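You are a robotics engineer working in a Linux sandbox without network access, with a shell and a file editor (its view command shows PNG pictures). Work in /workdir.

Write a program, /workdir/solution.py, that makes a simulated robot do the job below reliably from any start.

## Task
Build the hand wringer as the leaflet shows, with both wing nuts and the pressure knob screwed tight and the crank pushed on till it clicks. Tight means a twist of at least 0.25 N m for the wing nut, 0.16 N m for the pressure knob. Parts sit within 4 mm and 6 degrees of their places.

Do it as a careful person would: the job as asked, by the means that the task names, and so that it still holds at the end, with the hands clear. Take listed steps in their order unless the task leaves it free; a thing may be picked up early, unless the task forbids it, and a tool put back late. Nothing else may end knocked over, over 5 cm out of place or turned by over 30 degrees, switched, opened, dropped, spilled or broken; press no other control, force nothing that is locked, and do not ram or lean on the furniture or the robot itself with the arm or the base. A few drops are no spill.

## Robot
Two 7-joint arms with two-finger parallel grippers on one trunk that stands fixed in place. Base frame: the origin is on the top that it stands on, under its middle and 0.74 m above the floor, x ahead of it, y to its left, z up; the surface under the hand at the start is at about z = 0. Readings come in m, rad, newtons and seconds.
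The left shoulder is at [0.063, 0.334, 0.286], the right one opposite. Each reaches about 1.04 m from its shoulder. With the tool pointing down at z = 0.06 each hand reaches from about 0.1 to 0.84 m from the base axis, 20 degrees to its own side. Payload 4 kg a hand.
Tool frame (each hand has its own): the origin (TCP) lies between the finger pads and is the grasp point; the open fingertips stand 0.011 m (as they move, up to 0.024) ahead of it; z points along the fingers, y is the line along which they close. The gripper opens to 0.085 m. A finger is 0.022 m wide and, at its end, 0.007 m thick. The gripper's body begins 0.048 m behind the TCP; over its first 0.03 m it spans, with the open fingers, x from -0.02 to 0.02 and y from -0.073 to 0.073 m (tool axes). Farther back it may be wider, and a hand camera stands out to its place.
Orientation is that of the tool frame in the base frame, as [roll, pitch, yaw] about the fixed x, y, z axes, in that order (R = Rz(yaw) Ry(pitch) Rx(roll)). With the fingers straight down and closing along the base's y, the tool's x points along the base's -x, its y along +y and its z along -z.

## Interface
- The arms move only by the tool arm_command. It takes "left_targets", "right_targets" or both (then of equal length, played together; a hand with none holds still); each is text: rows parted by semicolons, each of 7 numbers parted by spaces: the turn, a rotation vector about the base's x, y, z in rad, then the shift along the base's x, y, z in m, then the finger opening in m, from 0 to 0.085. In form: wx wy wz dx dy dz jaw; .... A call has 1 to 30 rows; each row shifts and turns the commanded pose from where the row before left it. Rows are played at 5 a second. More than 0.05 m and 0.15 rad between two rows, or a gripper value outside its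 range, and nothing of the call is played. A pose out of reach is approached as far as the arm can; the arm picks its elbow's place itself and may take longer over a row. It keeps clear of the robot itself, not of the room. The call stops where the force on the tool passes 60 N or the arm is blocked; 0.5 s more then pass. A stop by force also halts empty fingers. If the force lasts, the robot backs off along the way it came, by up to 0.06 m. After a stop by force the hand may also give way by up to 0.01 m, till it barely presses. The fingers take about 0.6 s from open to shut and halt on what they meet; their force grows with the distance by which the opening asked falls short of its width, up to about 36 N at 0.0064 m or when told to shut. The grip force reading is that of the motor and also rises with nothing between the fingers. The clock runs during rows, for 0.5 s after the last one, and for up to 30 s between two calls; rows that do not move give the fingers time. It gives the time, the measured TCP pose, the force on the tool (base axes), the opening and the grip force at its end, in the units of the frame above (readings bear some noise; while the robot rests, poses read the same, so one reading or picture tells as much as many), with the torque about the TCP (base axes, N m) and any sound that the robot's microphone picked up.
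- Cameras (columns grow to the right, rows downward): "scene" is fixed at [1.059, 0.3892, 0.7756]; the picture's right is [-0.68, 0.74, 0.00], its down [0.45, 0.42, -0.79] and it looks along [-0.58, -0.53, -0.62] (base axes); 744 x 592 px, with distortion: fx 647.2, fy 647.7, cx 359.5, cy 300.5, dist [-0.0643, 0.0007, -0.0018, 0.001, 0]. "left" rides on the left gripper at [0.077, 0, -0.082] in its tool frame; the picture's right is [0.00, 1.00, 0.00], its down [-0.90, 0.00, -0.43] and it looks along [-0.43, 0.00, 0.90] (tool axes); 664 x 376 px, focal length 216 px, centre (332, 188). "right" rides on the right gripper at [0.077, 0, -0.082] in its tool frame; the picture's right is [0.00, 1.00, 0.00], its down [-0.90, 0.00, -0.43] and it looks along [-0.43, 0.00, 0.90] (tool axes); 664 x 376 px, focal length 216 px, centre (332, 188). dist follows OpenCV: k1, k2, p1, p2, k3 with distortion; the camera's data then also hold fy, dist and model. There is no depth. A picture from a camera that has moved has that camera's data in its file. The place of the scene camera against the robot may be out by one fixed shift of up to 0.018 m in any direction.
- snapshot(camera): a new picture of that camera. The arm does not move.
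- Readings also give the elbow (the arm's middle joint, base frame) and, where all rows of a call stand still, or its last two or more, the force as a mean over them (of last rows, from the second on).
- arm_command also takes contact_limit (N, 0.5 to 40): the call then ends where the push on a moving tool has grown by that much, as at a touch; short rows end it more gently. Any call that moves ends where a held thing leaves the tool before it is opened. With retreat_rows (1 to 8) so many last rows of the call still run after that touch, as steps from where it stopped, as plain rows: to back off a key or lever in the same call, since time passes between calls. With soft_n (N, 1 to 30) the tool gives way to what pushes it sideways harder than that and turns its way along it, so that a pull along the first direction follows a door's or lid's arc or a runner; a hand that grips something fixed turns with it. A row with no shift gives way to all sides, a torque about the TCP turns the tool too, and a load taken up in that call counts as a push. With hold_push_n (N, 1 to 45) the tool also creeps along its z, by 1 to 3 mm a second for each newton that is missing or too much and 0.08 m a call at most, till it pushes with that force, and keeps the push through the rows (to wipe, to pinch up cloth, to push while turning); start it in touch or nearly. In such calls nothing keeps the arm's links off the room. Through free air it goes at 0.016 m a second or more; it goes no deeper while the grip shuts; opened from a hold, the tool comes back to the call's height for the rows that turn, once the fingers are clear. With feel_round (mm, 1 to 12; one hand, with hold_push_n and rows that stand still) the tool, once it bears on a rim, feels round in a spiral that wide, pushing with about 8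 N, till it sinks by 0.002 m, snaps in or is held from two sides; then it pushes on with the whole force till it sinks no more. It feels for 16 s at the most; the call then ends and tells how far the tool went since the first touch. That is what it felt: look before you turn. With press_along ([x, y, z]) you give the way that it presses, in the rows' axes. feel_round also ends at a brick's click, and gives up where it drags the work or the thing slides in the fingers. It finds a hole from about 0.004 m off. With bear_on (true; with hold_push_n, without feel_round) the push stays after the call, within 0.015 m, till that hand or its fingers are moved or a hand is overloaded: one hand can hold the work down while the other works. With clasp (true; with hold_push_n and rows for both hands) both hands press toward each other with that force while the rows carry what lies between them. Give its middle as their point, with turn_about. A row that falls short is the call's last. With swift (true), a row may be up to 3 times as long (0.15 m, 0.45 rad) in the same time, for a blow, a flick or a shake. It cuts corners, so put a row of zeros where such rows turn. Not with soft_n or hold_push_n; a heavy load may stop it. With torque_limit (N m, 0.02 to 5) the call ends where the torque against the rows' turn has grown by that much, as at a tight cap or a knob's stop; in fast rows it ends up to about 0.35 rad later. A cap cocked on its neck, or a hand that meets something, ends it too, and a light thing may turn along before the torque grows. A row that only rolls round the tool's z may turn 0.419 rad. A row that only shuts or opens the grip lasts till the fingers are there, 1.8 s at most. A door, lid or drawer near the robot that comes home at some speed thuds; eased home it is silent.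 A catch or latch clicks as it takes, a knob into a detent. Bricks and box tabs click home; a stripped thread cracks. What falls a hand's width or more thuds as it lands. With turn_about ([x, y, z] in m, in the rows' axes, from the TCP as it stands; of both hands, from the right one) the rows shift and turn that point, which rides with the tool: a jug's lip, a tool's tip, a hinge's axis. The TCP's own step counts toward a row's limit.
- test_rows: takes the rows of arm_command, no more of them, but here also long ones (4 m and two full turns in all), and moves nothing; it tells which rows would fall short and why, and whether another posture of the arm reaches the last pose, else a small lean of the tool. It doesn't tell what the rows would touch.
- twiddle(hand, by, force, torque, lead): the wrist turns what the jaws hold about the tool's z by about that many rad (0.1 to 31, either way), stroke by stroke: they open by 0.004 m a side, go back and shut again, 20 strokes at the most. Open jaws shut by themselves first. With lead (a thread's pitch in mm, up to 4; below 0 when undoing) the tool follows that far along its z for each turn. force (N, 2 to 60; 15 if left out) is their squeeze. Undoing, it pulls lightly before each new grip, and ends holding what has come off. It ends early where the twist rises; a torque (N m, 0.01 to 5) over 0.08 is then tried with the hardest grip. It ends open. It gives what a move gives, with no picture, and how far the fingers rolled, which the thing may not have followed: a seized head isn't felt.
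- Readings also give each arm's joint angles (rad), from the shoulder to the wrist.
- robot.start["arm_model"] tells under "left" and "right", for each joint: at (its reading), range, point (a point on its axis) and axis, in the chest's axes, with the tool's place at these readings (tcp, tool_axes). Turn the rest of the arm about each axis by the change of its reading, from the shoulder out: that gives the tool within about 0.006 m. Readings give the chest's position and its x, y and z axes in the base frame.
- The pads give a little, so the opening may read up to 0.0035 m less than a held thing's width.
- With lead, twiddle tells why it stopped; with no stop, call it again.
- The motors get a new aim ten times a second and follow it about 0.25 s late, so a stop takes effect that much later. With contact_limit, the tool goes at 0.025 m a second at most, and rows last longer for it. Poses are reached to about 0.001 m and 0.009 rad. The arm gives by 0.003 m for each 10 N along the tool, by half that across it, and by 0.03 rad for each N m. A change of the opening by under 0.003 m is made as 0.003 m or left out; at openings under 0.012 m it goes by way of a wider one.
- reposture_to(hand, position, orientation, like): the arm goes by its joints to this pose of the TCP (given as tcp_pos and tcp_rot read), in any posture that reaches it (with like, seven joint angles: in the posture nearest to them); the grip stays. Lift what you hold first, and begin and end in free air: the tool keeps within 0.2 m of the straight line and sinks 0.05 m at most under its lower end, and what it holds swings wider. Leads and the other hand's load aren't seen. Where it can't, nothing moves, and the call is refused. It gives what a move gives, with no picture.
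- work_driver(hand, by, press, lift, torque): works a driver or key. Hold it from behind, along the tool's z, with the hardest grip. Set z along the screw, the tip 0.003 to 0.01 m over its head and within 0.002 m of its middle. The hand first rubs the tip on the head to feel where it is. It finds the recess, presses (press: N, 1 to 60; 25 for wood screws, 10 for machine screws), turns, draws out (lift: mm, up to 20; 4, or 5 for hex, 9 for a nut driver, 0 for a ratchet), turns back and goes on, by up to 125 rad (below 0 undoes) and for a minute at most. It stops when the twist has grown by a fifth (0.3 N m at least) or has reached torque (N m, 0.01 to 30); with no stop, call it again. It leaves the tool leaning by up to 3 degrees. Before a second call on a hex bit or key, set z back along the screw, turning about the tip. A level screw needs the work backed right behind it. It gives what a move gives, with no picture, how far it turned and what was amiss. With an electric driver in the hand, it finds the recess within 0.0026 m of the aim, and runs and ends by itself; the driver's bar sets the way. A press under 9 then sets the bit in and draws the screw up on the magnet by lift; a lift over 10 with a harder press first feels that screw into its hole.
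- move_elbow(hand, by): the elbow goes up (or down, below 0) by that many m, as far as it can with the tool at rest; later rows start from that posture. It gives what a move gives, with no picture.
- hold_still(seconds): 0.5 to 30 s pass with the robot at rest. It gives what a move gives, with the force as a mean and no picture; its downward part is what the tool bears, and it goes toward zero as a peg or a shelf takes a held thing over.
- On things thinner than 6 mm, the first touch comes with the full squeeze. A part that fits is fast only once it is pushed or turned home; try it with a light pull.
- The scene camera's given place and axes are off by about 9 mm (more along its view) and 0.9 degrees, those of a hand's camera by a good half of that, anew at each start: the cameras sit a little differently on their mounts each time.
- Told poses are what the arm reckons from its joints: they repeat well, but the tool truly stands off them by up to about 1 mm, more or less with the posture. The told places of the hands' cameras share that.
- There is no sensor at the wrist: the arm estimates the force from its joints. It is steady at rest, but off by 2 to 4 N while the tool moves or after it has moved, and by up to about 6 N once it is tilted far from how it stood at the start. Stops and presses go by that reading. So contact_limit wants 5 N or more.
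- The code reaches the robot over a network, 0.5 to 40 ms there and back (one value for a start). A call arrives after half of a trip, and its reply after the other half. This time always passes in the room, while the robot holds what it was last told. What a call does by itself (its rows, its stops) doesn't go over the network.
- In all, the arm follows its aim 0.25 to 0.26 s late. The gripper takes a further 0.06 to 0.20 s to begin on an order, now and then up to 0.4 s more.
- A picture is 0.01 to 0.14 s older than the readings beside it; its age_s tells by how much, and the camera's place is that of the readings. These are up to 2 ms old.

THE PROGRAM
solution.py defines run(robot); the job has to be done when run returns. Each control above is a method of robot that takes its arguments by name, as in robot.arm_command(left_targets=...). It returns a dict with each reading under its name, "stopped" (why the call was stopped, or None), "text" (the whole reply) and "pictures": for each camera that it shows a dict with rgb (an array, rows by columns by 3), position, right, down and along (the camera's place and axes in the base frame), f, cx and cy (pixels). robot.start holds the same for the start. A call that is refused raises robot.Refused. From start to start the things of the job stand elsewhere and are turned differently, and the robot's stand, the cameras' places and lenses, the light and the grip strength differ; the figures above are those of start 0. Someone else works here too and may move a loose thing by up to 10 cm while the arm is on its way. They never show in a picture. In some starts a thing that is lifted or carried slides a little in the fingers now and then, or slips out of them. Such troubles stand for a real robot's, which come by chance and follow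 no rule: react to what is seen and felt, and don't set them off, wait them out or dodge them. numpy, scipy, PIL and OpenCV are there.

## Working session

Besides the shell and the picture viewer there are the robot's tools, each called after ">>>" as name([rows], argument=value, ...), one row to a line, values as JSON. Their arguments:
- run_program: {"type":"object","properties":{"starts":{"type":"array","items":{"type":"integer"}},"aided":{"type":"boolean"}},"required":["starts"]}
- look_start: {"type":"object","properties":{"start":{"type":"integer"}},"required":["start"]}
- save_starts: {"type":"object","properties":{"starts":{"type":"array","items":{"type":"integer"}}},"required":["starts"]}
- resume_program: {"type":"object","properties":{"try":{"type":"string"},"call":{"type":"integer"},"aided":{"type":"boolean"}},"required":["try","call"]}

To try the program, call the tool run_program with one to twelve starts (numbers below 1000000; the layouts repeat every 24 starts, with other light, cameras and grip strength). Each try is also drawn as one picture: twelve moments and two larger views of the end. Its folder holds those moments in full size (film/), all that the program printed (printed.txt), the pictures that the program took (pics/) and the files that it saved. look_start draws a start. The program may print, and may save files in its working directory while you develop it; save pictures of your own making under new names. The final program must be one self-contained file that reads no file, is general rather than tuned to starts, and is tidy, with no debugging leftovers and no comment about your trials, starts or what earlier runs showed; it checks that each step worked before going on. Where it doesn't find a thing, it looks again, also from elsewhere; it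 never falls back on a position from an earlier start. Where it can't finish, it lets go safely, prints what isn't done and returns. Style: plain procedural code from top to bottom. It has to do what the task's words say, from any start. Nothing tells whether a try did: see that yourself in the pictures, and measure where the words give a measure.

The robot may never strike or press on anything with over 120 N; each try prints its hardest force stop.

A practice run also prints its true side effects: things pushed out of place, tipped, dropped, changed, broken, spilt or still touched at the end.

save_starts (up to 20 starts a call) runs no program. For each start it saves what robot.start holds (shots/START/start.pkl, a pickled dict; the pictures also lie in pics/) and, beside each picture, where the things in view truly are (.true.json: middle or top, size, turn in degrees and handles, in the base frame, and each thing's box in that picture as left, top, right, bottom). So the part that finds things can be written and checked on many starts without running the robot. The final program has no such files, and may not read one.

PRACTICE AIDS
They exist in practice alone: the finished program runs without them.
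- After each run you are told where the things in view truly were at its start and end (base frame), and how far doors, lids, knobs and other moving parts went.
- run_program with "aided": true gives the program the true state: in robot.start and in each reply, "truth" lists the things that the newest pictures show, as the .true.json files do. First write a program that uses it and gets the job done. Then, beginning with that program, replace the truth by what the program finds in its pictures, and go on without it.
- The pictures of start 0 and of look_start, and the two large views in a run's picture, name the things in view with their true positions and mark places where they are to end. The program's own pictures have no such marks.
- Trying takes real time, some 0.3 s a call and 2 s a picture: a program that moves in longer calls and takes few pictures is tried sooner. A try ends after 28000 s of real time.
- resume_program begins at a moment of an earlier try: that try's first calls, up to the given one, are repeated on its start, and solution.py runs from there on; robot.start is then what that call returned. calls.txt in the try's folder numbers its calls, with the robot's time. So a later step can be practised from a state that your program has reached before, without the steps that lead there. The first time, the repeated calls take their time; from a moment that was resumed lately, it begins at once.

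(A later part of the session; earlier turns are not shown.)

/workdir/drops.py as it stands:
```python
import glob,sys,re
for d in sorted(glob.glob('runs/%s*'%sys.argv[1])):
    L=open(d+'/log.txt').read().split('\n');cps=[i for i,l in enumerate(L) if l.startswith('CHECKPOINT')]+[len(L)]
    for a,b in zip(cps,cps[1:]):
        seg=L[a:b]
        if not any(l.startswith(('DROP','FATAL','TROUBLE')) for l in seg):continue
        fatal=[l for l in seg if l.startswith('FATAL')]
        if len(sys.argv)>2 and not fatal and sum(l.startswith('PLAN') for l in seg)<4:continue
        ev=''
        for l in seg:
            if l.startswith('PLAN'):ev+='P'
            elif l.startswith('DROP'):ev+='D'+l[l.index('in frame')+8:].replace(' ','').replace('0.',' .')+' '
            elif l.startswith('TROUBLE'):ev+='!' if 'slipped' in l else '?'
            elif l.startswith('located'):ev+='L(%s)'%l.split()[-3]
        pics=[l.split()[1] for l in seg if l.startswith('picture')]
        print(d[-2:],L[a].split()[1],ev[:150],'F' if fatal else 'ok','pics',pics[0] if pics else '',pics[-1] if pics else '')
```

>>> run_program(starts=[112,113,114,115,116,117,118,119,120,121,122,123], aided=true)

```text
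start 112: the program ran to its end; ended at 2570 s after 1079 calls; force stops 0; side effects: none; picture: runs/025_start112/film.png
truly, at the start (base frame, m): drip pan middle [0.27, 0.117, 0.011], turned 179.0 degrees; lower bearing middle [0.408, -0.39, 0.013], turned 154.0 degrees; upper bearing middle [0.197, -0.45, 0.013], turned 175.0 degrees; lower bearing middle [0.398, -0.322, 0.013], turned -5.0 degrees; upper bearing middle [0.469, -0.334, 0.013], turned 169.0 degrees; lower roller middle [0.289, -0.535, 0.026], turned 79.0 degrees; upper roller middle [0.291, -0.617, 0.026], turned 79.0 degrees; leaf spring middle [0.278, 0.054, 0.01], turned 179.0 degrees; top bar middle [0.353, -0.8, 0.01], turned -137.0 degrees; wringer washer middle [0.461, -0.251, 0.017], turned 86.0 degrees; wringer washer middle [0.465, -0.197, 0.017], turned 86.0 degrees; feed board middle [0.261, -0.033, 0.006], turned 165.0 degrees; wing nut middle [0.193, -0.124, 0.011], turned -8.0 degrees; wing nut middle [0.473, 0.032, 0.011], turned -99.0 degrees; pressure knob middle [0.448, -0.098, 0.016], turned 98.0 degrees; wringer crank middle [0.391, 0.218, 0.012], turned 174.0 degrees
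truly, at the end (base frame, m): 
Trying again: the lower bearing slipped out of the fingers.
Trying again: the upper roller slipped out of the fingers.
Trying again: the upper bearing slipped out of the fingers.
FATAL no grip was found that moves the upper bearing
Trying again: the top bar slipped out of the fingers.
Trying again: the washer slipped out of the fingers.
Trying again: the washer slipped out of the fingers.
FATAL no grip was found that moves the washer
Trying again: the wing nut slipped out of the fingers.
Trying again: the feed board slipped out of the fingers.

start 113: the program ran to its end; ended at 1494 s after 477 calls; force stops 0; side effects: none; picture: runs/025_start113/film.png
truly, at the start (base frame, m): drip pan middle [0.166, 0.283, 0.011], turned -137.0 degrees; lower bearing middle [0.491, -0.243, 0.013], turned 46.0 degrees; upper bearing middle [0.568, -0.11, 0.013], turned 7.0 degrees; lower bearing middle [0.605, -0.056, 0.013], turned -174.0 degrees; upper bearing middle [0.56, -0.013, 0.013], turned 104.0 degrees; lower roller middle [0.582, -0.259, 0.026], turned 135.0 degrees; upper roller middle [0.651, -0.303, 0.026], turned 135.0 degrees; leaf spring middle [0.206, 0.2, 0.01], turned -134.0 degrees; top bar middle [0.787, -0.366, 0.01], turned -163.0 degrees; wringer washer middle [0.501, 0.04, 0.017], turned 138.0 degrees; wringer washer middle [0.461, 0.076, 0.017], turned 138.0 degrees; feed board middle [0.214, 0.017, 0.006], turned 43.0 degrees; wing nut middle [0.408, -0.007, 0.011], turned -176.0 degrees; wing nut middle [0.27, 0.175, 0.011], turned 19.0 degrees; pressure knob middle [0.24, 0.14, 0.017], turned 76.0 degrees; wringer crank middle [0.349, 0.221, 0.012], turned -97.0 degrees
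truly, at the end (base frame, m): drip pan middle [0.365, -0.118, 0.027], turned -45.0 degrees; lower bearing middle [0.491, -0.243, 0.013], turned 46.0 degrees; upper bearing middle [0.567, -0.109, 0.013], turned 7.0 degrees; lower bearing middle [0.459, -0.141, 0.035], turned 176.0 degrees; upper bearing middle [0.56, -0.013, 0.013], turned 104.0 degrees; lower roller middle [0.582, -0.259, 0.026], turned 135.0 degrees; upper roller middle [0.651, -0.303, 0.026], turned 135.0 degrees; leaf spring middle [0.206, 0.2, 0.01], turned -134.0 degrees; top bar middle [0.787, -0.366, 0.01], turned -163.0 degrees; wringer washer middle [0.501, 0.04, 0.017], turned 138.0 degrees; wringer washer middle [0.461, 0.076, 0.017], turned 138.0 degrees; feed board middle [0.214, 0.017, 0.006], turned 43.0 degrees; wing nut middle [0.408, -0.007, 0.011], turned -176.0 degrees; wing nut middle [0.27, 0.175, 0.011], turned 19.0 degrees; pressure knob middle [0.24, 0.14, 0.017], turned 76.0 degrees; wringer crank middle [0.349, 0.221, 0.012], turned -97.0 degrees
Trying again: the lower bearing slipped out of the fingers.
Stopped: too slow. Not done: lower bearing, lower bearing, lower roller, upper roller, upper bearing, upper bearing, leaf spring, top bar, washer, washer, wing nut, wing nut, pressure knob, feed board, crank.

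start 114: the program ran to its end; ended at 2326 s after 1014 calls; force stops 0; side effects: none; picture: runs/025_start114/film.png
truly, at the start (base frame, m): drip pan middle [0.408, 0.188, 0.011], turned 139.0 degrees; lower bearing middle [0.442, -0.475, 0.013], turned -135.0 degrees; upper bearing middle [0.543, -0.444, 0.013], turned 60.0 degrees; lower bearing middle [0.235, -0.483, 0.013], turned -81.0 degrees; upper bearing middle [0.443, -0.247, 0.013], turned -83.0 degrees; lower roller middle [0.35, -0.556, 0.026], turned 96.0 degrees; upper roller middle [0.375, -0.634, 0.026], turned 96.0 degrees; leaf spring middle [0.468, 0.061, 0.01], turned -176.0 degrees; top bar middle [0.431, -0.782, 0.01], turned 3.0 degrees; wringer washer middle [0.52, -0.368, 0.017], turned 77.0 degrees; wringer washer middle [0.532, -0.316, 0.017], turned 77.0 degrees; feed board middle [0.338, -0.028, 0.006], turned -175.0 degrees; wing nut middle [0.561, -0.174, 0.011], turned -128.0 degrees; wing nut middle [0.192, -0.16, 0.011], turned -2.0 degrees; pressure knob middle [0.363, -0.015, 0.028], turned -152.0 degrees; wringer crank middle [0.548, -0.036, 0.012], turned -109.0 degrees
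truly, at the end (base frame, m): drip pan middle [0.325, -0.288, 0.027], turned 90.0 degrees; lower bearing middle [0.325, -0.403, 0.069], turned -90.0 degrees; upper bearing middle [0.325, -0.178, 0.127], turned 90.0 degrees; lower bearing middle [0.326, -0.179, 0.069], turned -90.0 degrees; upper bearing middle [0.325, -0.402, 0.127], turned 90.0 degrees; lower roller middle [0.325, -0.275, 0.078], turned 180.0 degrees; upper roller middle [0.324, -0.291, 0.118], turned -180.0 degrees; leaf spring middle [0.326, -0.29, 0.149], turned -90.0 degrees; top bar middle [0.326, -0.29, 0.175], turned -90.0 degrees; feed board middle [0.381, -0.29, 0.086], turned 90.0 degrees; wing nut middle [0.306, -0.178, 0.19], turned 116.0 degrees; wing nut middle [0.344, -0.402, 0.19], turned 63.0 degrees; pressure knob middle [0.326, -0.29, 0.185], turned -62.0 degrees; wringer crank middle [0.324, -0.11, 0.052], turned -180.0 degrees; roller rest middle [0.371, -0.594, 0.008], turned 96.0 degrees; leaflet middle [0.015, -0.655, 0.133], turned 87.0 degrees
Trying again: the lower bearing slipped out of the fingers.
Trying again: the lower roller slipped out of the fingers.
Trying again: the upper bearing slipped out of the fingers.
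Trying again: the washer slipped out of the fingers.
Trying again: the washer slipped out of the fingers.
Trying again: the wing nut slipped out of the fingers.
The wringer is built.

start 115: the program ran to its end; ended at 390 s after 165 calls; force stops 0; side effects: none; picture: runs/025_start115/film.png
truly, at the start (base frame, m): drip pan middle [0.124, 0.208, 0.011], turned 52.0 degrees; lower bearing middle [0.694, -0.138, 0.013], turned 117.0 degrees; upper bearing middle [0.485, -0.052, 0.013], turned 39.0 degrees; lower bearing middle [0.602, -0.054, 0.013], turned 51.0 degrees; upper bearing middle [0.272, 0.024, 0.013], turned -82.0 degrees; lower roller middle [0.569, -0.307, 0.026], turned 131.0 degrees; upper roller middle [0.634, -0.356, 0.026], turned 131.0 degrees; leaf spring middle [0.168, 0.107, 0.01], turned -130.0 degrees; top bar middle [0.768, -0.465, 0.01], turned -132.0 degrees; wringer washer middle [0.523, 0.014, 0.017], turned 126.0 degrees; wringer washer middle [0.491, 0.058, 0.017], turned 126.0 degrees; feed board middle [0.197, 0.05, 0.006], turned -136.0 degrees; wing nut middle [0.213, -0.028, 0.011], turned -167.0 degrees; wing nut middle [0.432, -0.019, 0.011], turned 110.0 degrees; pressure knob middle [0.584, 0.027, 0.017], turned 111.0 degrees; wringer crank middle [0.359, 0.23, 0.012], turned -153.0 degrees
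truly, at the end (base frame, m): drip pan middle [0.124, 0.208, 0.011], turned 52.0 degrees; lower bearing middle [0.694, -0.138, 0.013], turned 117.0 degrees; upper bearing middle [0.485, -0.052, 0.013], turned 39.0 degrees; lower bearing middle [0.602, -0.054, 0.013], turned 51.0 degrees; upper bearing middle [0.272, 0.024, 0.013], turned -82.0 degrees; lower roller middle [0.569, -0.307, 0.026], turned 131.0 degrees; upper roller middle [0.634, -0.356, 0.026], turned 131.0 degrees; leaf spring middle [0.168, 0.107, 0.01], turned -130.0 degrees; top bar middle [0.768, -0.465, 0.01], turned -132.0 degrees; wringer washer middle [0.523, 0.014, 0.017], turned 126.0 degrees; wringer washer middle [0.491, 0.058, 0.017], turned 126.0 degrees; feed board middle [0.197, 0.05, 0.006], turned -136.0 degrees; wing nut middle [0.213, -0.028, 0.011], turned -167.0 degrees; wing nut middle [0.432, -0.019, 0.011], turned 110.0 degrees; pressure knob middle [0.584, 0.027, 0.017], turned 111.0 degrees; wringer crank middle [0.359, 0.23, 0.012], turned -153.0 degrees
Stopped: not found: upper bearing, washer, pressure knob. Not done: drip pan, lower bearing, lower bearing, lower roller, upper roller, upper bearing, upper bearing, leaf spring, top bar, washer, washer, wing nut, wing nut, pressure knob, feed board, crank.

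start 116: the program ran to its end; ended at 2513 s after 1081 calls; force stops 0; side effects: none; picture: runs/025_start116/film.png
truly, at the start (base frame, m): drip pan middle [0.406, 0.192, 0.011], turned -19.0 degrees; lower bearing middle [0.634, -0.33, 0.013], turned 98.0 degrees; upper bearing middle [0.56, -0.523, 0.013], turned -163.0 degrees; lower bearing middle [0.497, -0.304, 0.013], turned -114.0 degrees; upper bearing middle [0.508, -0.237, 0.013], turned -106.0 degrees; lower roller middle [0.367, -0.431, 0.026], turned 88.0 degrees; upper roller middle [0.381, -0.511, 0.026], turned 88.0 degrees; leaf spring middle [0.238, 0.098, 0.01], turned -88.0 degrees; top bar middle [0.367, -0.745, 0.01], turned 121.0 degrees; wringer washer middle [0.586, -0.228, 0.017], turned 85.0 degrees; wringer washer middle [0.59, -0.174, 0.017], turned 85.0 degrees; feed board middle [0.414, 0.044, 0.006], turned -156.0 degrees; wing nut middle [0.508, -0.143, 0.011], turned -163.0 degrees; wing nut middle [0.45, -0.066, 0.011], turned 80.0 degrees; pressure knob middle [0.601, -0.036, 0.025], turned 138.0 degrees; wringer crank middle [0.572, -0.341, 0.012], turned -93.0 degrees
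truly, at the end (base frame, m): drip pan middle [0.375, -0.24, 0.027], turned -90.0 degrees; lower bearing middle [0.376, -0.128, 0.069], turned 90.0 degrees; upper bearing middle [0.375, -0.129, 0.127], turned 90.0 degrees; lower bearing middle [0.375, -0.353, 0.069], turned 90.0 degrees; upper bearing middle [0.375, -0.353, 0.126], turned -90.0 degrees; lower roller middle [0.375, -0.225, 0.078], turned 0.0 degrees; upper roller middle [0.374, -0.241, 0.117], turned -180.0 degrees; leaf spring middle [0.376, -0.241, 0.149], turned -90.0 degrees; top bar middle [0.375, -0.24, 0.175], turned -90.0 degrees; wringer washer middle [0.393, -0.352, 0.178], turned -65.0 degrees; wringer washer middle [0.355, -0.128, 0.178], turned 171.0 degrees; feed board middle [0.431, -0.239, 0.086], turned -90.0 degrees; wing nut middle [0.356, -0.128, 0.19], turned 25.0 degrees; wing nut middle [0.394, -0.352, 0.19], turned 81.0 degrees; pressure knob middle [0.375, -0.24, 0.185], turned 150.0 degrees; wringer crank middle [0.375, -0.06, 0.052], turned 0.0 degrees
Trying again: the upper roller slipped out of the fingers.
Trying again: the upper bearing slipped out of the fingers.
Trying again: the washer slipped out of the fingers.
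Trying again: the washer slipped out of the fingers.
Trying again: the washer slipped out of the fingers.
Trying again: the wing nut slipped out of the fingers.
Trying again: the pressure knob slipped out of the fingers.
The wringer is built.

start 117: the program crashed; ended at 836 s after 286 calls; force stops 0; side effects: none; picture: runs/025_start117/film.png
truly, at the start (base frame, m): drip pan middle [0.171, 0.233, 0.011], turned -108.0 degrees; lower bearing middle [0.43, -0.364, 0.013], turned 142.0 degrees; upper bearing middle [0.467, -0.108, 0.013], turned -131.0 degrees; lower bearing middle [0.321, 0.027, 0.013], turned 138.0 degrees; upper bearing middle [0.558, -0.191, 0.013], turned 75.0 degrees; lower roller middle [0.598, -0.296, 0.026], turned 137.0 degrees; upper roller middle [0.668, -0.338, 0.026], turned 137.0 degrees; leaf spring middle [0.163, 0.085, 0.01], turned -135.0 degrees; top bar middle [0.698, -0.447, 0.01], turned -143.0 degrees; wringer washer middle [0.464, 0.01, 0.017], turned 128.0 degrees; wringer washer middle [0.431, 0.053, 0.017], turned 128.0 degrees; feed board middle [0.198, 0.028, 0.006], turned -135.0 degrees; wing nut middle [0.246, -0.043, 0.011], turned -145.0 degrees; wing nut middle [0.543, -0.123, 0.011], turned 6.0 degrees; pressure knob middle [0.291, -0.023, 0.017], turned 146.0 degrees; wringer crank middle [0.308, 0.171, 0.012], turned -85.0 degrees
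truly, at the end (base frame, m): drip pan middle [0.365, -0.188, 0.027], turned 135.0 degrees; lower bearing middle [0.657, -0.773, 0.013], turned 31.0 degrees; upper bearing middle [0.467, -0.108, 0.013], turned -131.0 degrees; lower bearing middle [0.443, -0.267, 0.069], turned 136.0 degrees; upper bearing middle [0.558, -0.191, 0.013], turned 75.0 degrees; lower roller middle [0.598, -0.296, 0.026], turned 137.0 degrees; upper roller middle [0.668, -0.338, 0.026], turned 137.0 degrees; leaf spring middle [0.163, 0.085, 0.01], turned -135.0 degrees; top bar middle [0.698, -0.447, 0.01], turned -143.0 degrees; wringer washer middle [0.464, 0.01, 0.017], turned 127.0 degrees; wringer washer middle [0.432, 0.053, 0.017], turned 127.0 degrees; feed board middle [0.198, 0.028, 0.006], turned -135.0 degrees; wing nut middle [0.246, -0.043, 0.011], turned -145.0 degrees; wing nut middle [0.543, -0.123, 0.011], turned 6.0 degrees; pressure knob middle [0.289, -0.029, 0.017], turned -134.0 degrees; wringer crank middle [0.305, 0.177, 0.012], turned -83.0 degrees
Trying again: the drip pan slipped out of the fingers.
Trying again: the lower bearing slipped out of the fingers.
Trying again: the lower bearing slipped out of the fingers.
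Traceback (most recent call last):
  File "solution.py", line 2294, in run
    if dev_step(step, undone): continue  # DEV
       ~~~~~~~~^^^^^^^^^^^^^^
  File "solution.py", line 2349, in dev_step
    try: fit(*step)  # DEV
         ~~~^^^^^^^
  File "solution.py", line 2275, in fit
    bring(thing, goal_of(kind, side))
    ~~~~~^^^^^^^^^^^^^^^^^^^^^^^^^^^^
  File "solution.py", line 2249, in bring
    if thing.get("lost") and not search(thing):
                                 ~~~~~~^^^^^^^
  File "solution.py", line 2173, in search
    if locate(thing, closer, 0.04):
       ~~~~~~^^^^^^^^^^^^^^^^^^^^^
  File "solution.py", line 1379, in locate
    for T in [thing["at"], *thing.get("bound for", []), *likely_poses(kind, views, middle_of(before), reach)]]
                                                         ~~~~~~~~~~~~^^^^^^^^^^^^^^^^^^^^^^^^^^^^^^^^^^^^^^^
  File "solution.py", line 1339, in likely_poses
    middles = chance.choice(spots[merits >= merits.max() - 0.5 * abs(merits.max())], len(turns))
                                            ~~~~~~~~~~^^
ValueError: zero-size array to reduction operation maximum which has no identity

start 118: the program ran to its end; ended at 1827 s after 600 calls; force stops 0; side effects: none; picture: runs/025_start118/film.png
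truly, at the start (base frame, m): drip pan middle [0.32, 0.187, 0.011], turned 1.0 degrees; lower bearing middle [0.313, -0.19, 0.013], turned 97.0 degrees; upper bearing middle [0.255, -0.423, 0.013], turned -63.0 degrees; lower bearing middle [0.347, -0.304, 0.013], turned 136.0 degrees; upper bearing middle [0.322, -0.364, 0.013], turned -76.0 degrees; lower roller middle [0.243, -0.489, 0.026], turned 90.0 degrees; upper roller middle [0.26, -0.569, 0.026], turned 90.0 degrees; leaf spring middle [0.225, 0.095, 0.01], turned -180.0 degrees; top bar middle [0.256, -0.693, 0.01], turned -157.0 degrees; wringer washer middle [0.404, -0.19, 0.017], turned 91.0 degrees; wringer washer middle [0.403, -0.136, 0.017], turned 91.0 degrees; feed board middle [0.212, 0.031, 0.006], turned 177.0 degrees; wing nut middle [0.317, -0.11, 0.011], turned -37.0 degrees; wing nut middle [0.108, -0.047, 0.011], turned 154.0 degrees; pressure knob middle [0.276, 0.037, 0.028], turned 48.0 degrees; wringer crank middle [0.096, 0.163, 0.012], turned -156.0 degrees
truly, at the end (base frame, m): drip pan middle [0.319, -0.062, 0.022], turned 37.0 degrees; lower bearing middle [0.175, -0.128, 0.069], turned 90.0 degrees; upper bearing middle [0.255, -0.423, 0.013], turned -63.0 degrees; lower bearing middle [0.175, -0.352, 0.069], turned 89.0 degrees; upper bearing middle [0.322, -0.364, 0.013], turned -76.0 degrees; lower roller middle [0.243, -0.489, 0.026], turned 90.0 degrees; upper roller middle [0.26, -0.569, 0.026], turned 90.0 degrees; leaf spring middle [0.225, 0.095, 0.01], turned -180.0 degrees; top bar middle [0.256, -0.693, 0.01], turned -157.0 degrees; wringer washer middle [0.404, -0.19, 0.017], turned 91.0 degrees; wringer washer middle [0.403, -0.136, 0.017], turned 91.0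 degrees; feed board middle [0.212, 0.031, 0.006], turned 177.0 degrees; wing nut middle [0.307, -0.135, 0.008], turned -68.0 degrees; wing nut middle [0.108, -0.047, 0.011], turned 154.0 degrees; pressure knob middle [0.276, 0.037, 0.028], turned 48.0 degrees; wringer crank middle [0.096, 0.163, 0.012], turned -156.0 degrees
Trying again: the drip pan slipped out of the fingers.
FATAL too slow
Trying again: the lower bearing slipped out of the fingers.
Stopped: the lower roller couldn't be brought to its place. Not done: drip pan, lower roller, upper roller, upper bearing, upper bearing, leaf spring, top bar, washer, washer, wing nut, wing nut, pressure knob, feed board, crank.

start 119: the program crashed; ended at 1098 s after 501 calls; force stops 0; side effects: none; picture: runs/025_start119/film.png
truly, at the start (base frame, m): drip pan middle [0.385, 0.152, 0.011], turned 2.0 degrees; lower bearing middle [0.361, -0.376, 0.013], turned -3.0 degrees; upper bearing middle [0.479, -0.38, 0.013], turned -15.0 degrees; lower bearing middle [0.34, -0.284, 0.013], turned -42.0 degrees; upper bearing middle [0.436, -0.464, 0.013], turned 113.0 degrees; lower roller middle [0.205, -0.535, 0.026], turned 101.0 degrees; upper roller middle [0.237, -0.61, 0.026], turned 101.0 degrees; leaf spring middle [0.335, 0.039, 0.01], turned 176.0 degrees; top bar middle [0.307, -0.777, 0.01], turned -2.0 degrees; wringer washer middle [0.452, -0.275, 0.017], turned 105.0 degrees; wringer washer middle [0.439, -0.222, 0.017], turned 105.0 degrees; feed board middle [0.26, -0.02, 0.006], turned -180.0 degrees; wing nut middle [0.443, -0.087, 0.011], turned -167.0 degrees; pressure knob middle [0.316, -0.093, 0.017], turned -109.0 degrees; wringer crank middle [0.187, 0.113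, 0.012], turned -179.0 degrees; fittings board middle [0.437, -0.215, 0.018], turned 105.0 degrees
truly, at the end (base frame, m): drip pan middle [0.225, -0.289, 0.027], turned 90.0 degrees; lower bearing middle [0.225, -0.177, 0.069], turned -90.0 degrees; upper bearing middle [0.225, -0.178, 0.127], turned 90.0 degrees; lower bearing middle [0.225, -0.401, 0.069], turned -90.0 degrees; upper bearing middle [0.225, -0.402, 0.126], turned -90.0 degrees; lower roller middle [0.225, -0.271, 0.078], turned 0.0 degrees; upper roller middle [0.226, -0.29, 0.117], turned -180.0 degrees; leaf spring middle [0.224, -0.289, 0.149], turned -90.0 degrees; top bar middle [0.225, -0.29, 0.175], turned 90.0 degrees; wringer washer middle [0.244, -0.402, 0.178], turned -108.0 degrees; wringer washer middle [0.205, -0.178, 0.178], turned 75.0 degrees; feed board middle [0.26, -0.02, 0.006], turned -180.0 degrees; wing nut middle [0.042, -0.065, 0.008], turned -10.0 degrees; wing nut middle [0.443, -0.087, 0.011], turned -167.0 degrees; pressure knob middle [0.316, -0.093, 0.017], turned -109.0 degrees; wringer crank middle [0.187, 0.113, 0.012], turned -179.0 degrees
Trying again: the upper bearing slipped out of the fingers.
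Trying again: the upper bearing slipped out of the fingers.
Trying again: the washer slipped out of the fingers.
Trying again: the wing nut slipped out of the fingers.
Traceback (most recent call last):
  File "solution.py", line 2294, in run
    if dev_step(step, undone): continue  # DEV
       ~~~~~~~~^^^^^^^^^^^^^^
  File "solution.py", line 2349, in dev_step
    try: fit(*step)  # DEV
         ~~~^^^^^^^
  File "solution.py", line 2275, in fit
    bring(thing, goal_of(kind, side))
    ~~~~~^^^^^^^^^^^^^^^^^^^^^^^^^^^^
  File "solution.py", line 2249, in bring
    if thing.get("lost") and not search(thing):
                                 ~~~~~~^^^^^^^
  File "solution.py", line 2167, in search
    if refind(thing, pictures, reach, 0.95):
       ~~~~~~^^^^^^^^^^^^^^^^^^^^^^^^^^^^^^
  File "solution.py", line 1241, in refind
    for T in sweep(kind, pictures, middle_of(thing), reach, blockers, 2):
             ~~~~~^^^^^^^^^^^^^^^^^^^^^^^^^^^^^^^^^^^^^^^^^^^^^^^^^^^^^^
  File "solution.py", line 808, in sweep
    score = sum(correlate(maps[name], values, cells) for name, values in weights.items())
  File "solution.py", line 808, in <genexpr>
    score = sum(correlate(maps[name], values, cells) for name, values in weights.items())
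                          ~~~~^^^^^^
KeyError: 'cos'

start 120: the program ran to its end; ended at 1050 s after 383 calls; force stops 0; side effects: wr high1 on the floor; picture: runs/025_start120/film.png
truly, at the start (base frame, m): drip pan middle [0.475, 0.198, 0.011], turned 157.0 degrees; lower bearing middle [0.453, -0.41, 0.013], turned 70.0 degrees; upper bearing middle [0.571, -0.595, 0.013], turned 24.0 degrees; lower bearing middle [0.369, -0.457, 0.013], turned -27.0 degrees; upper bearing middle [0.548, -0.53, 0.013], turned 165.0 degrees; lower roller middle [0.364, -0.537, 0.026], turned 93.0 degrees; upper roller middle [0.386, -0.616, 0.026], turned 93.0 degrees; leaf spring middle [0.372, 0.064, 0.01], turned 178.0 degrees; top bar middle [0.356, -0.77, 0.01], turned 15.0 degrees; wringer washer middle [0.559, -0.277, 0.017], turned 89.0 degrees; wringer washer middle [0.56, -0.223, 0.017], turned 89.0 degrees; feed board middle [0.312, -0.044, 0.006], turned -162.0 degrees; wing nut middle [0.497, -0.148, 0.011], turned 93.0 degrees; wing nut middle [0.49, -0.345, 0.011], turned 140.0 degrees; pressure knob middle [0.47, -0.253, 0.017], turned 14.0 degrees; wringer crank middle [0.56, 0.022, 0.012], turned 163.0 degrees
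truly, at the end (base frame, m): drip pan middle [0.326, -0.29, 0.027], turned 90.0 degrees; lower bearing middle [0.326, -0.402, 0.069], turned 90.0 degrees; upper bearing middle [0.571, -0.595, 0.013], turned 24.0 degrees; lower bearing middle [0.325, -0.178, 0.069], turned 90.0 degrees; lower roller middle [0.325, -0.273, 0.078], turned 0.0 degrees; upper roller middle [0.326, -0.29, 0.118], turned 0.0 degrees; leaf spring middle [0.324, -0.29, 0.144], turned -90.0 degrees; top bar middle [0.362, -0.463, 0.01], turned -179.0 degrees; wringer washer middle [0.559, -0.277, 0.017], turned 89.0 degrees; wringer washer middle [0.56, -0.223, 0.017], turned 89.0 degrees; feed board middle [0.312, -0.044, 0.006], turned -162.0 degrees; wing nut middle [0.497, -0.148, 0.011], turned 93.0 degrees; wing nut middle [0.49, -0.345, 0.011], turned 140.0 degrees; pressure knob middle [0.47, -0.253, 0.017], turned 14.0 degrees; wringer crank middle [0.56, 0.022, 0.012], turned 163.0 degrees; leaflet middle [0.083, -0.622, 0.133], turned 84.0 degrees
Trying again: the upper bearing slipped out of the fingers.
FATAL the upper bearing wasn't found again
FATAL the upper bearing wasn't found again
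Trying again: the top bar slipped out of the fingers.
Stopped: no grip was found that moves the top bar. Not done: upper bearing, upper bearing, top bar, washer, washer, wing nut, wing nut, pressure knob, feed board, crank.

start 121: the program ran to its end; ended at 1535 s after 589 calls; force stops 0; side effects: wr washer0 on the floor; wr nut0 is still touched; picture: runs/025_start121/film.png
truly, at the start (base frame, m): drip pan middle [0.245, 0.255, 0.011], turned 3.0 degrees; lower bearing middle [0.438, -0.158, 0.013], turned 4.0 degrees; upper bearing middle [0.521, -0.302, 0.013], turned -55.0 degrees; lower bearing middle [0.461, -0.514, 0.013], turned -168.0 degrees; upper bearing middle [0.434, -0.242, 0.013], turned 26.0 degrees; lower roller middle [0.27, -0.527, 0.026], turned 100.0 degrees; upper roller middle [0.301, -0.603, 0.026], turned 100.0 degrees; leaf spring middle [0.298, 0.071, 0.01], turned 175.0 degrees; top bar middle [0.258, -0.791, 0.01], turned -147.0 degrees; wringer washer middle [0.513, -0.183, 0.017], turned 91.0 degrees; wringer washer middle [0.512, -0.129, 0.017], turned 91.0 degrees; feed board middle [0.283, -0.02, 0.006], turned 12.0 degrees; wing nut middle [0.358, -0.419, 0.011], turned -10.0 degrees; wing nut middle [0.491, 0.012, 0.011], turned -124.0 degrees; pressure knob middle [0.481, -0.411, 0.017], turned -14.0 degrees; wringer crank middle [0.439, 0.178, 0.012], turned -139.0 degrees
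truly, at the end (base frame, m): drip pan middle [0.275, -0.24, 0.027], turned 90.0 degrees; lower bearing middle [0.275, -0.352, 0.069], turned -90.0 degrees; upper bearing middle [0.275, -0.128, 0.127], turned 90.0 degrees; lower bearing middle [0.275, -0.128, 0.069], turned -91.0 degrees; upper bearing middle [0.275, -0.352, 0.127], turned 90.0 degrees; lower roller middle [0.275, -0.223, 0.078], turned 0.0 degrees; upper roller middle [0.274, -0.24, 0.118], turned -180.0 degrees; leaf spring middle [0.276, -0.24, 0.149], turned -90.0 degrees; top bar middle [0.275, -0.24, 0.175], turned -90.0 degrees; wringer washer middle [0.512, -0.129, 0.017], turned 91.0 degrees; feed board middle [0.283, -0.02, 0.006], turned 12.0 degrees; wing nut middle [0.279, -0.535, 0.339], turned -112.0 degrees; wing nut middle [0.491, 0.012, 0.011], turned -124.0 degrees; pressure knob middle [0.481, -0.411, 0.017], turned -14.0 degrees; wringer crank middle [0.439, 0.178, 0.012], turned -139.0 degrees; roller rest middle [0.294, -0.564, 0.008], turned 100.0 degrees
Trying again: the lower bearing slipped out of the fingers.
Trying again: the washer slipped out of the fingers.
FATAL the washer wasn't found again
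Stopped: the rows must be a list of 1 to 30 entries. Not done: washer, wing nut, wing nut, pressure knob, feed board, crank.

start 122: the program ran to its end; ended at 3023 s after 1263 calls; force stops 0; side effects: none; picture: runs/025_start122/film.png
truly, at the start (base frame, m): drip pan middle [0.46, 0.195, 0.011], turned 176.0 degrees; lower bearing middle [0.449, -0.283, 0.013], turned 174.0 degrees; upper bearing middle [0.516, -0.476, 0.013], turned -103.0 degrees; lower bearing middle [0.447, -0.382, 0.013], turned -99.0 degrees; upper bearing middle [0.56, -0.551, 0.013], turned -142.0 degrees; lower roller middle [0.31, -0.511, 0.026], turned 102.0 degrees; upper roller middle [0.343, -0.586, 0.026], turned 102.0 degrees; leaf spring middle [0.328, 0.047, 0.01], turned -179.0 degrees; top bar middle [0.408, -0.717, 0.01], turned 175.0 degrees; wringer washer middle [0.54, -0.312, 0.017], turned 85.0 degrees; wringer washer middle [0.545, -0.258, 0.017], turned 85.0 degrees; feed board middle [0.324, -0.012, 0.006], turned 179.0 degrees; wing nut middle [0.404, -0.103, 0.011], turned -4.0 degrees; wing nut middle [0.504, -0.031, 0.011], turned 84.0 degrees; pressure knob middle [0.308, -0.118, 0.017], turned 24.0 degrees; wringer crank middle [0.461, -0.189, 0.012], turned 131.0 degrees
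truly, at the end (base frame, m): 
Trying again: the lower bearing slipped out of the fingers.
Trying again: the upper roller slipped out of the fingers.
Trying again: the upper bearing slipped out of the fingers.
solution.py:1388: RuntimeWarning: invalid value encountered in scalar divide
  for i in merits.argsort()[::-1][:5]: log("    tumbled", i, apply(poses[i], shape["middle"]), poses[i][2, :3], "%.0f" % heading_of(poses[i][:3, 0]), "share %.2f cover %.2f merit %.2f" % (fits[i][1], gained[i] / shown[gained.argmax()], merits[i]))  # DEV
Trying again: the upper bearing slipped out of the fingers.
Trying again: the leaf spring slipped out of the fingers.
Trying again: the top bar slipped out of the fingers.
Trying again: the top bar slipped out of the fingers.
Trying again: the top bar slipped out of the fingers.
Trying again: the washer slipped out of the fingers.
FATAL no grip was found that moves the washer
FATAL no grip was found that moves the washer
Trying again: the crank slipped out of the fingers.
Trying again: the crank slipped out of the fingers.
Trying again: the crank slipped out of the fingers.

start 123: the program ran to its end; ended at 1164 s after 363 calls; force stops 0; side effects: none; picture: runs/025_start123/film.png
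truly, at the start (base frame, m): drip pan middle [0.279, 0.227, 0.011], turned -18.0 degrees; lower bearing middle [0.438, -0.159, 0.013], turned 102.0 degrees; upper bearing middle [0.473, -0.446, 0.013], turned -7.0 degrees; lower bearing middle [0.22, -0.389, 0.013], turned -97.0 degrees; upper bearing middle [0.428, -0.078, 0.013], turned 158.0 degrees; lower roller middle [0.393, -0.539, 0.026], turned 90.0 degrees; upper roller middle [0.41, -0.619, 0.026], turned 90.0 degrees; leaf spring middle [0.275, 0.072, 0.01], turned -169.0 degrees; top bar middle [0.254, -0.802, 0.01], turned 82.0 degrees; wringer washer middle [0.462, -0.372, 0.017], turned 84.0 degrees; wringer washer middle [0.468, -0.318, 0.017], turned 84.0 degrees; feed board middle [0.337, -0.012, 0.006], turned -177.0 degrees; wing nut middle [0.537, -0.203, 0.011], turned -82.0 degrees; wing nut middle [0.521, -0.139, 0.011], turned 25.0 degrees; pressure knob middle [0.345, -0.09, 0.017], turned 51.0 degrees; wringer crank middle [0.56, 0.022, 0.012], turned 38.0 degrees
truly, at the end (base frame, m): drip pan middle [0.326, -0.288, 0.027], turned 90.0 degrees; lower bearing middle [0.438, -0.159, 0.013], turned 102.0 degrees; upper bearing middle [0.473, -0.446, 0.013], turned -7.0 degrees; lower bearing middle [0.062, 0.045, 0.013], turned 102.0 degrees; upper bearing middle [0.428, -0.078, 0.013], turned 158.0 degrees; lower roller middle [0.393, -0.539, 0.026], turned 90.0 degrees; upper roller middle [0.41, -0.619, 0.026], turned 90.0 degrees; leaf spring middle [0.275, 0.072, 0.01], turned -169.0 degrees; top bar middle [0.254, -0.802, 0.01], turned 82.0 degrees; wringer washer middle [0.462, -0.372, 0.017], turned 84.0 degrees; wringer washer middle [0.468, -0.318, 0.017], turned 84.0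 degrees; feed board middle [0.337, -0.012, 0.006], turned -177.0 degrees; wing nut middle [0.537, -0.203, 0.011], turned -82.0 degrees; wing nut middle [0.521, -0.139, 0.011], turned 25.0 degrees; pressure knob middle [0.345, -0.09, 0.017], turned 51.0 degrees; wringer crank middle [0.56, 0.022, 0.012], turned 38.0 degrees
Trying again: the lower bearing slipped out of the fingers.
Trying again: the lower bearing slipped out of the fingers.
Stopped: the lower bearing couldn't be brought to its place. Not done: lower bearing, lower bearing, lower roller, upper roller, upper bearing, upper bearing, leaf spring, top bar, washer, washer, wing nut, wing nut, pressure knob, feed board, crank.
```

```bash
cd /workdir
python3 drops.py 025 | cut -c1-190; grep -h "^DROP" runs/025*/log.txt | awk '{print $2,$3,$4,$5,$6,$7,$8,$9,$10}' | cut -c1-70 | tr '\n' ';' | cut -c1-3000
```

```text
12 2 PD[ .085- .032 .164] !PP ok pics 30 41
12 4 PD[ .06- .152 .228] !L(1.15)L(1.19)P ok pics 56 73
12 6 PD[- .091- .159 .217] ! F pics 80 85
12 8 PD[ .156- .205 .224] !P ok pics 92 101
12 9 PD[ .12- .043 .172] !P ok pics 102 111
12 10 PD[ .131 .09 .142] ! F pics 112 117
12 11 PD[- .089 .163 .212] !L(0.93)PPP ok pics 118 136
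12 14 PD[- .013 .25 .278] !P ok pics 157 168
13 1 PD[ .127- .124 .216] !L(0.59)L(0.53)L(0.66)L(0.70)PL(0.66)L(0.72)PL(0.68)L(0.66)PL(0.73)L(0.70)PL(0.74)L(0.74)PL(0.75)L(0.66)PL(0.69)L(0.69)PL(0.69)L( F pics 26 126
14 1 PD[- .012- .096 .242] !L(0.56)P ok pics 24 41
14 3 PD[ .044- .154 .249] !L(1.30)L(1.25)P ok pics 48 65
14 6 PD[ . .112 .236] !L(1.44)L(1.41) ok pics 80 91
14 10 PD[ .118 .055 .173] !P!P ok pics 110 125
14 11 PD[- .168 .187 .102] !PPP ok pics 126 139
16 4 P!P ok pics 42 51
16 5 PD[- .- .112 .236] !L(1.34)L(1.24) ok pics 52 63
16 10 PD[ .106 .106 .195] !P!PP!L(0.92)P ok pics 88 117
16 12 PD[- .019 .112 .263] !L(0.96)L(0.86)P ok pics 124 141
16 13 PD[ .034 .222 .102] !L(0.89)L(1.23)PPP ok pics 142 173
17 0 PD[ .149 .181 .189] !L(1.08)L(0.98)P ok pics 18 35
17 1 PPD[ .099 .18 .219] !L(0.82)L(0.90)PP ok pics 36 57
17 2 PD[- .093- .177 .215] !L(0.22)L(0.60)L(0.85) ok pics 58 74
18 0 PD[ .164 .205 .16] !L(0.86)L(0.97)PL(0.98)L(0.87)PL(1.05)L(0.86)PL(1.01)L(0.85)PL(1.07)L(0.86)PL(1.03)L(0.85)PL(1.05)L(0.86)PL(1.02)L(0.86)PL(1.13)L(1 F pics 17 124
18 1 PD[ .- .112 .186] !L(0.93)L(1.34) ok pics 125 133
18 3 PPPPPPPPPPPPPP F pics 140 167
19 5 PD[ .211- .174 .152] !PP ok pics 51 62
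19 6 PD[ .248- .095 .104] !P ok pics 63 72
19 9 PD[ .171- .099 .139] !P ok pics 85 96
19 11 PD[- .159 .12 .348] ! ok pics 103 104
20 5 PD[ .225- .257 .161] !L(0.01)L(0.12)L(0.19) F pics 54 68
20 6 L(0.34)L(0.17)L(0.22) F pics 69 81
20 8 PD[ .098- .193 .225] ! F pics 88 93
21 2 PD[ . .112 .236] !L(0.82)L(1.09) ok pics 30 41
21 9 PD[ .144- .056 .187] !L(0.42)L(0.14)L(0.77)L(0.80)L(0.55)L(0.56)L(1.08)L(0.37) F pics 106 136
22 1 P!P ok pics 24 33
22 4 PD[- .004- .003 .283] !L(1.65)L(1.67)P ok pics 50 67
22 5 PD[ .009- .123 .241] !L(0.24)PP ok pics 68 87
22 6 PD[ .172- .018 .19] !PP ok pics 88 99
22 7 PD[ .005- .004 .238] !L(0.73)L(0.94)P ok pics 100 119
22 8 PD[ .119- .184 .187] !L(1.56)P!P!P ok pics 120 145
22 9 PD[ .013- .102 .257] ! F pics 146 151
22 10  F pics  
22 14 PD[ .118 .244 .122] !PP ok pics 181 194
22 15 PD[- .026 .207 .128] !P!P ok pics 195 214
23 1 P!P!L(0.81)L(0.87)PL(0.83)L(0.80)PL(0.85)L(0.84)PL(0.83)L(0.85)PL(0.82)L(0.78)PL(0.84)L(0.85)PL(0.83)L(0.88)PL(0.79)L(0.86)PL(0.82)L(0.82)PL(0.82)L(0. F pics 26 93
lower bearing 8.6 tilt 30 [ 0.359 -0.322 0.164];upper roller 4.5 tilt 0 [ 0.334 -0.443 0.228];upper bearing 3.4 tilt 38 [ 0.183 -0.45 0.217];top bar 6.8 tilt 20 [ 0.431 -0.496 0.224];washer 6.7 tilt 46 [ 0.394 -0.334 0.172] in;washer 7.4 tilt 45 [ 0.405 -0.201 0.142] in;wing nut 3.6 tilt 28 [ 0.185 -0.128 0.212];feed board 3.0 tilt 21 [ 0.261 -0.04 0.277];lower bearing 7.7 tilt 54 [ 0.541 -0.115 0.216];lower bearing 7.5 tilt 53 [ 0.314 -0.387 0.242];lower roller 6.5 tilt 26 [ 0.369 -0.445 0.249];upper bearing 2.7 tilt 0 [ 0.325 -0.178 0.236];washer 6.8 tilt 25 [ 0.444 -0.235 0.173] in;wing nut 2.6 tilt 17 [ 0.157 -0.104 0.101];upper bearing 4.1 tilt 0 [ 0.376 -0.351 0.236];washer 5.9 tilt 0 [ 0.48 -0.132 0.195] in;wing nut 7.9 tilt 0 [ 0.355 -0.127 0.263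];pressure knob 6.4 tilt 26 [ 0.407 -0.017 0.102];drip pan 4.6 tilt 0 [0.341 0.045 0.189] in;lower bearing 3.6 tilt 36 [0.307 0.009 0.219] in;lower bearing 3.4 tilt 41 [ 0.423 -0.379 0.215];drip pan 6.2 tilt 38 [ 0.339 -0.035 0.16;lower bearing 6.5 tilt 0 [ 0.176 -0.352 0.186];upper bearing 1.2 tilt 0 [ 0.436 -0.464 0.152];upper bearing 2.3 tilt 22 [ 0.473 -0.385 0.103];washer 6.9 tilt 33 [ 0.396 -0.389 0.138] in;wing nut 3.7 tilt 20 [ 0.066 -0.17 0.349];upper bearing 3.5 tilt 48 [ 0.549 -0.548 0.16;top bar 7.6 tilt 15 [ 0.423 -0.484 0.225];lower bearing 4.4 tilt 0 [ 0.275 -0.127 0.236];washer 5.5 tilt 29 [ 0.419 -0.295 0.187] in;upper roller 6.8 tilt 18 [ 0.32 -0.293 0.283];upper bearing 5.2 tilt 38 [ 0.332 -0.413 0.241];upper bearing 6.5 tilt 0 [ 0.495 -0.31 0.19;leaf spring 9.7 tilt 18 [ 0.329 -0.294 0.238];top bar 3.9 tilt 33 [ 0.442 -0.475 0.187];washer 7.8 tilt 36 [ 0.336 -0.392 0.257] in;crank 4.1 tilt 0 [ 0.444 -0.047 0.122] in;crank 3.7 tilt 0 [ 0.299 -0.083 0.128] in;
```

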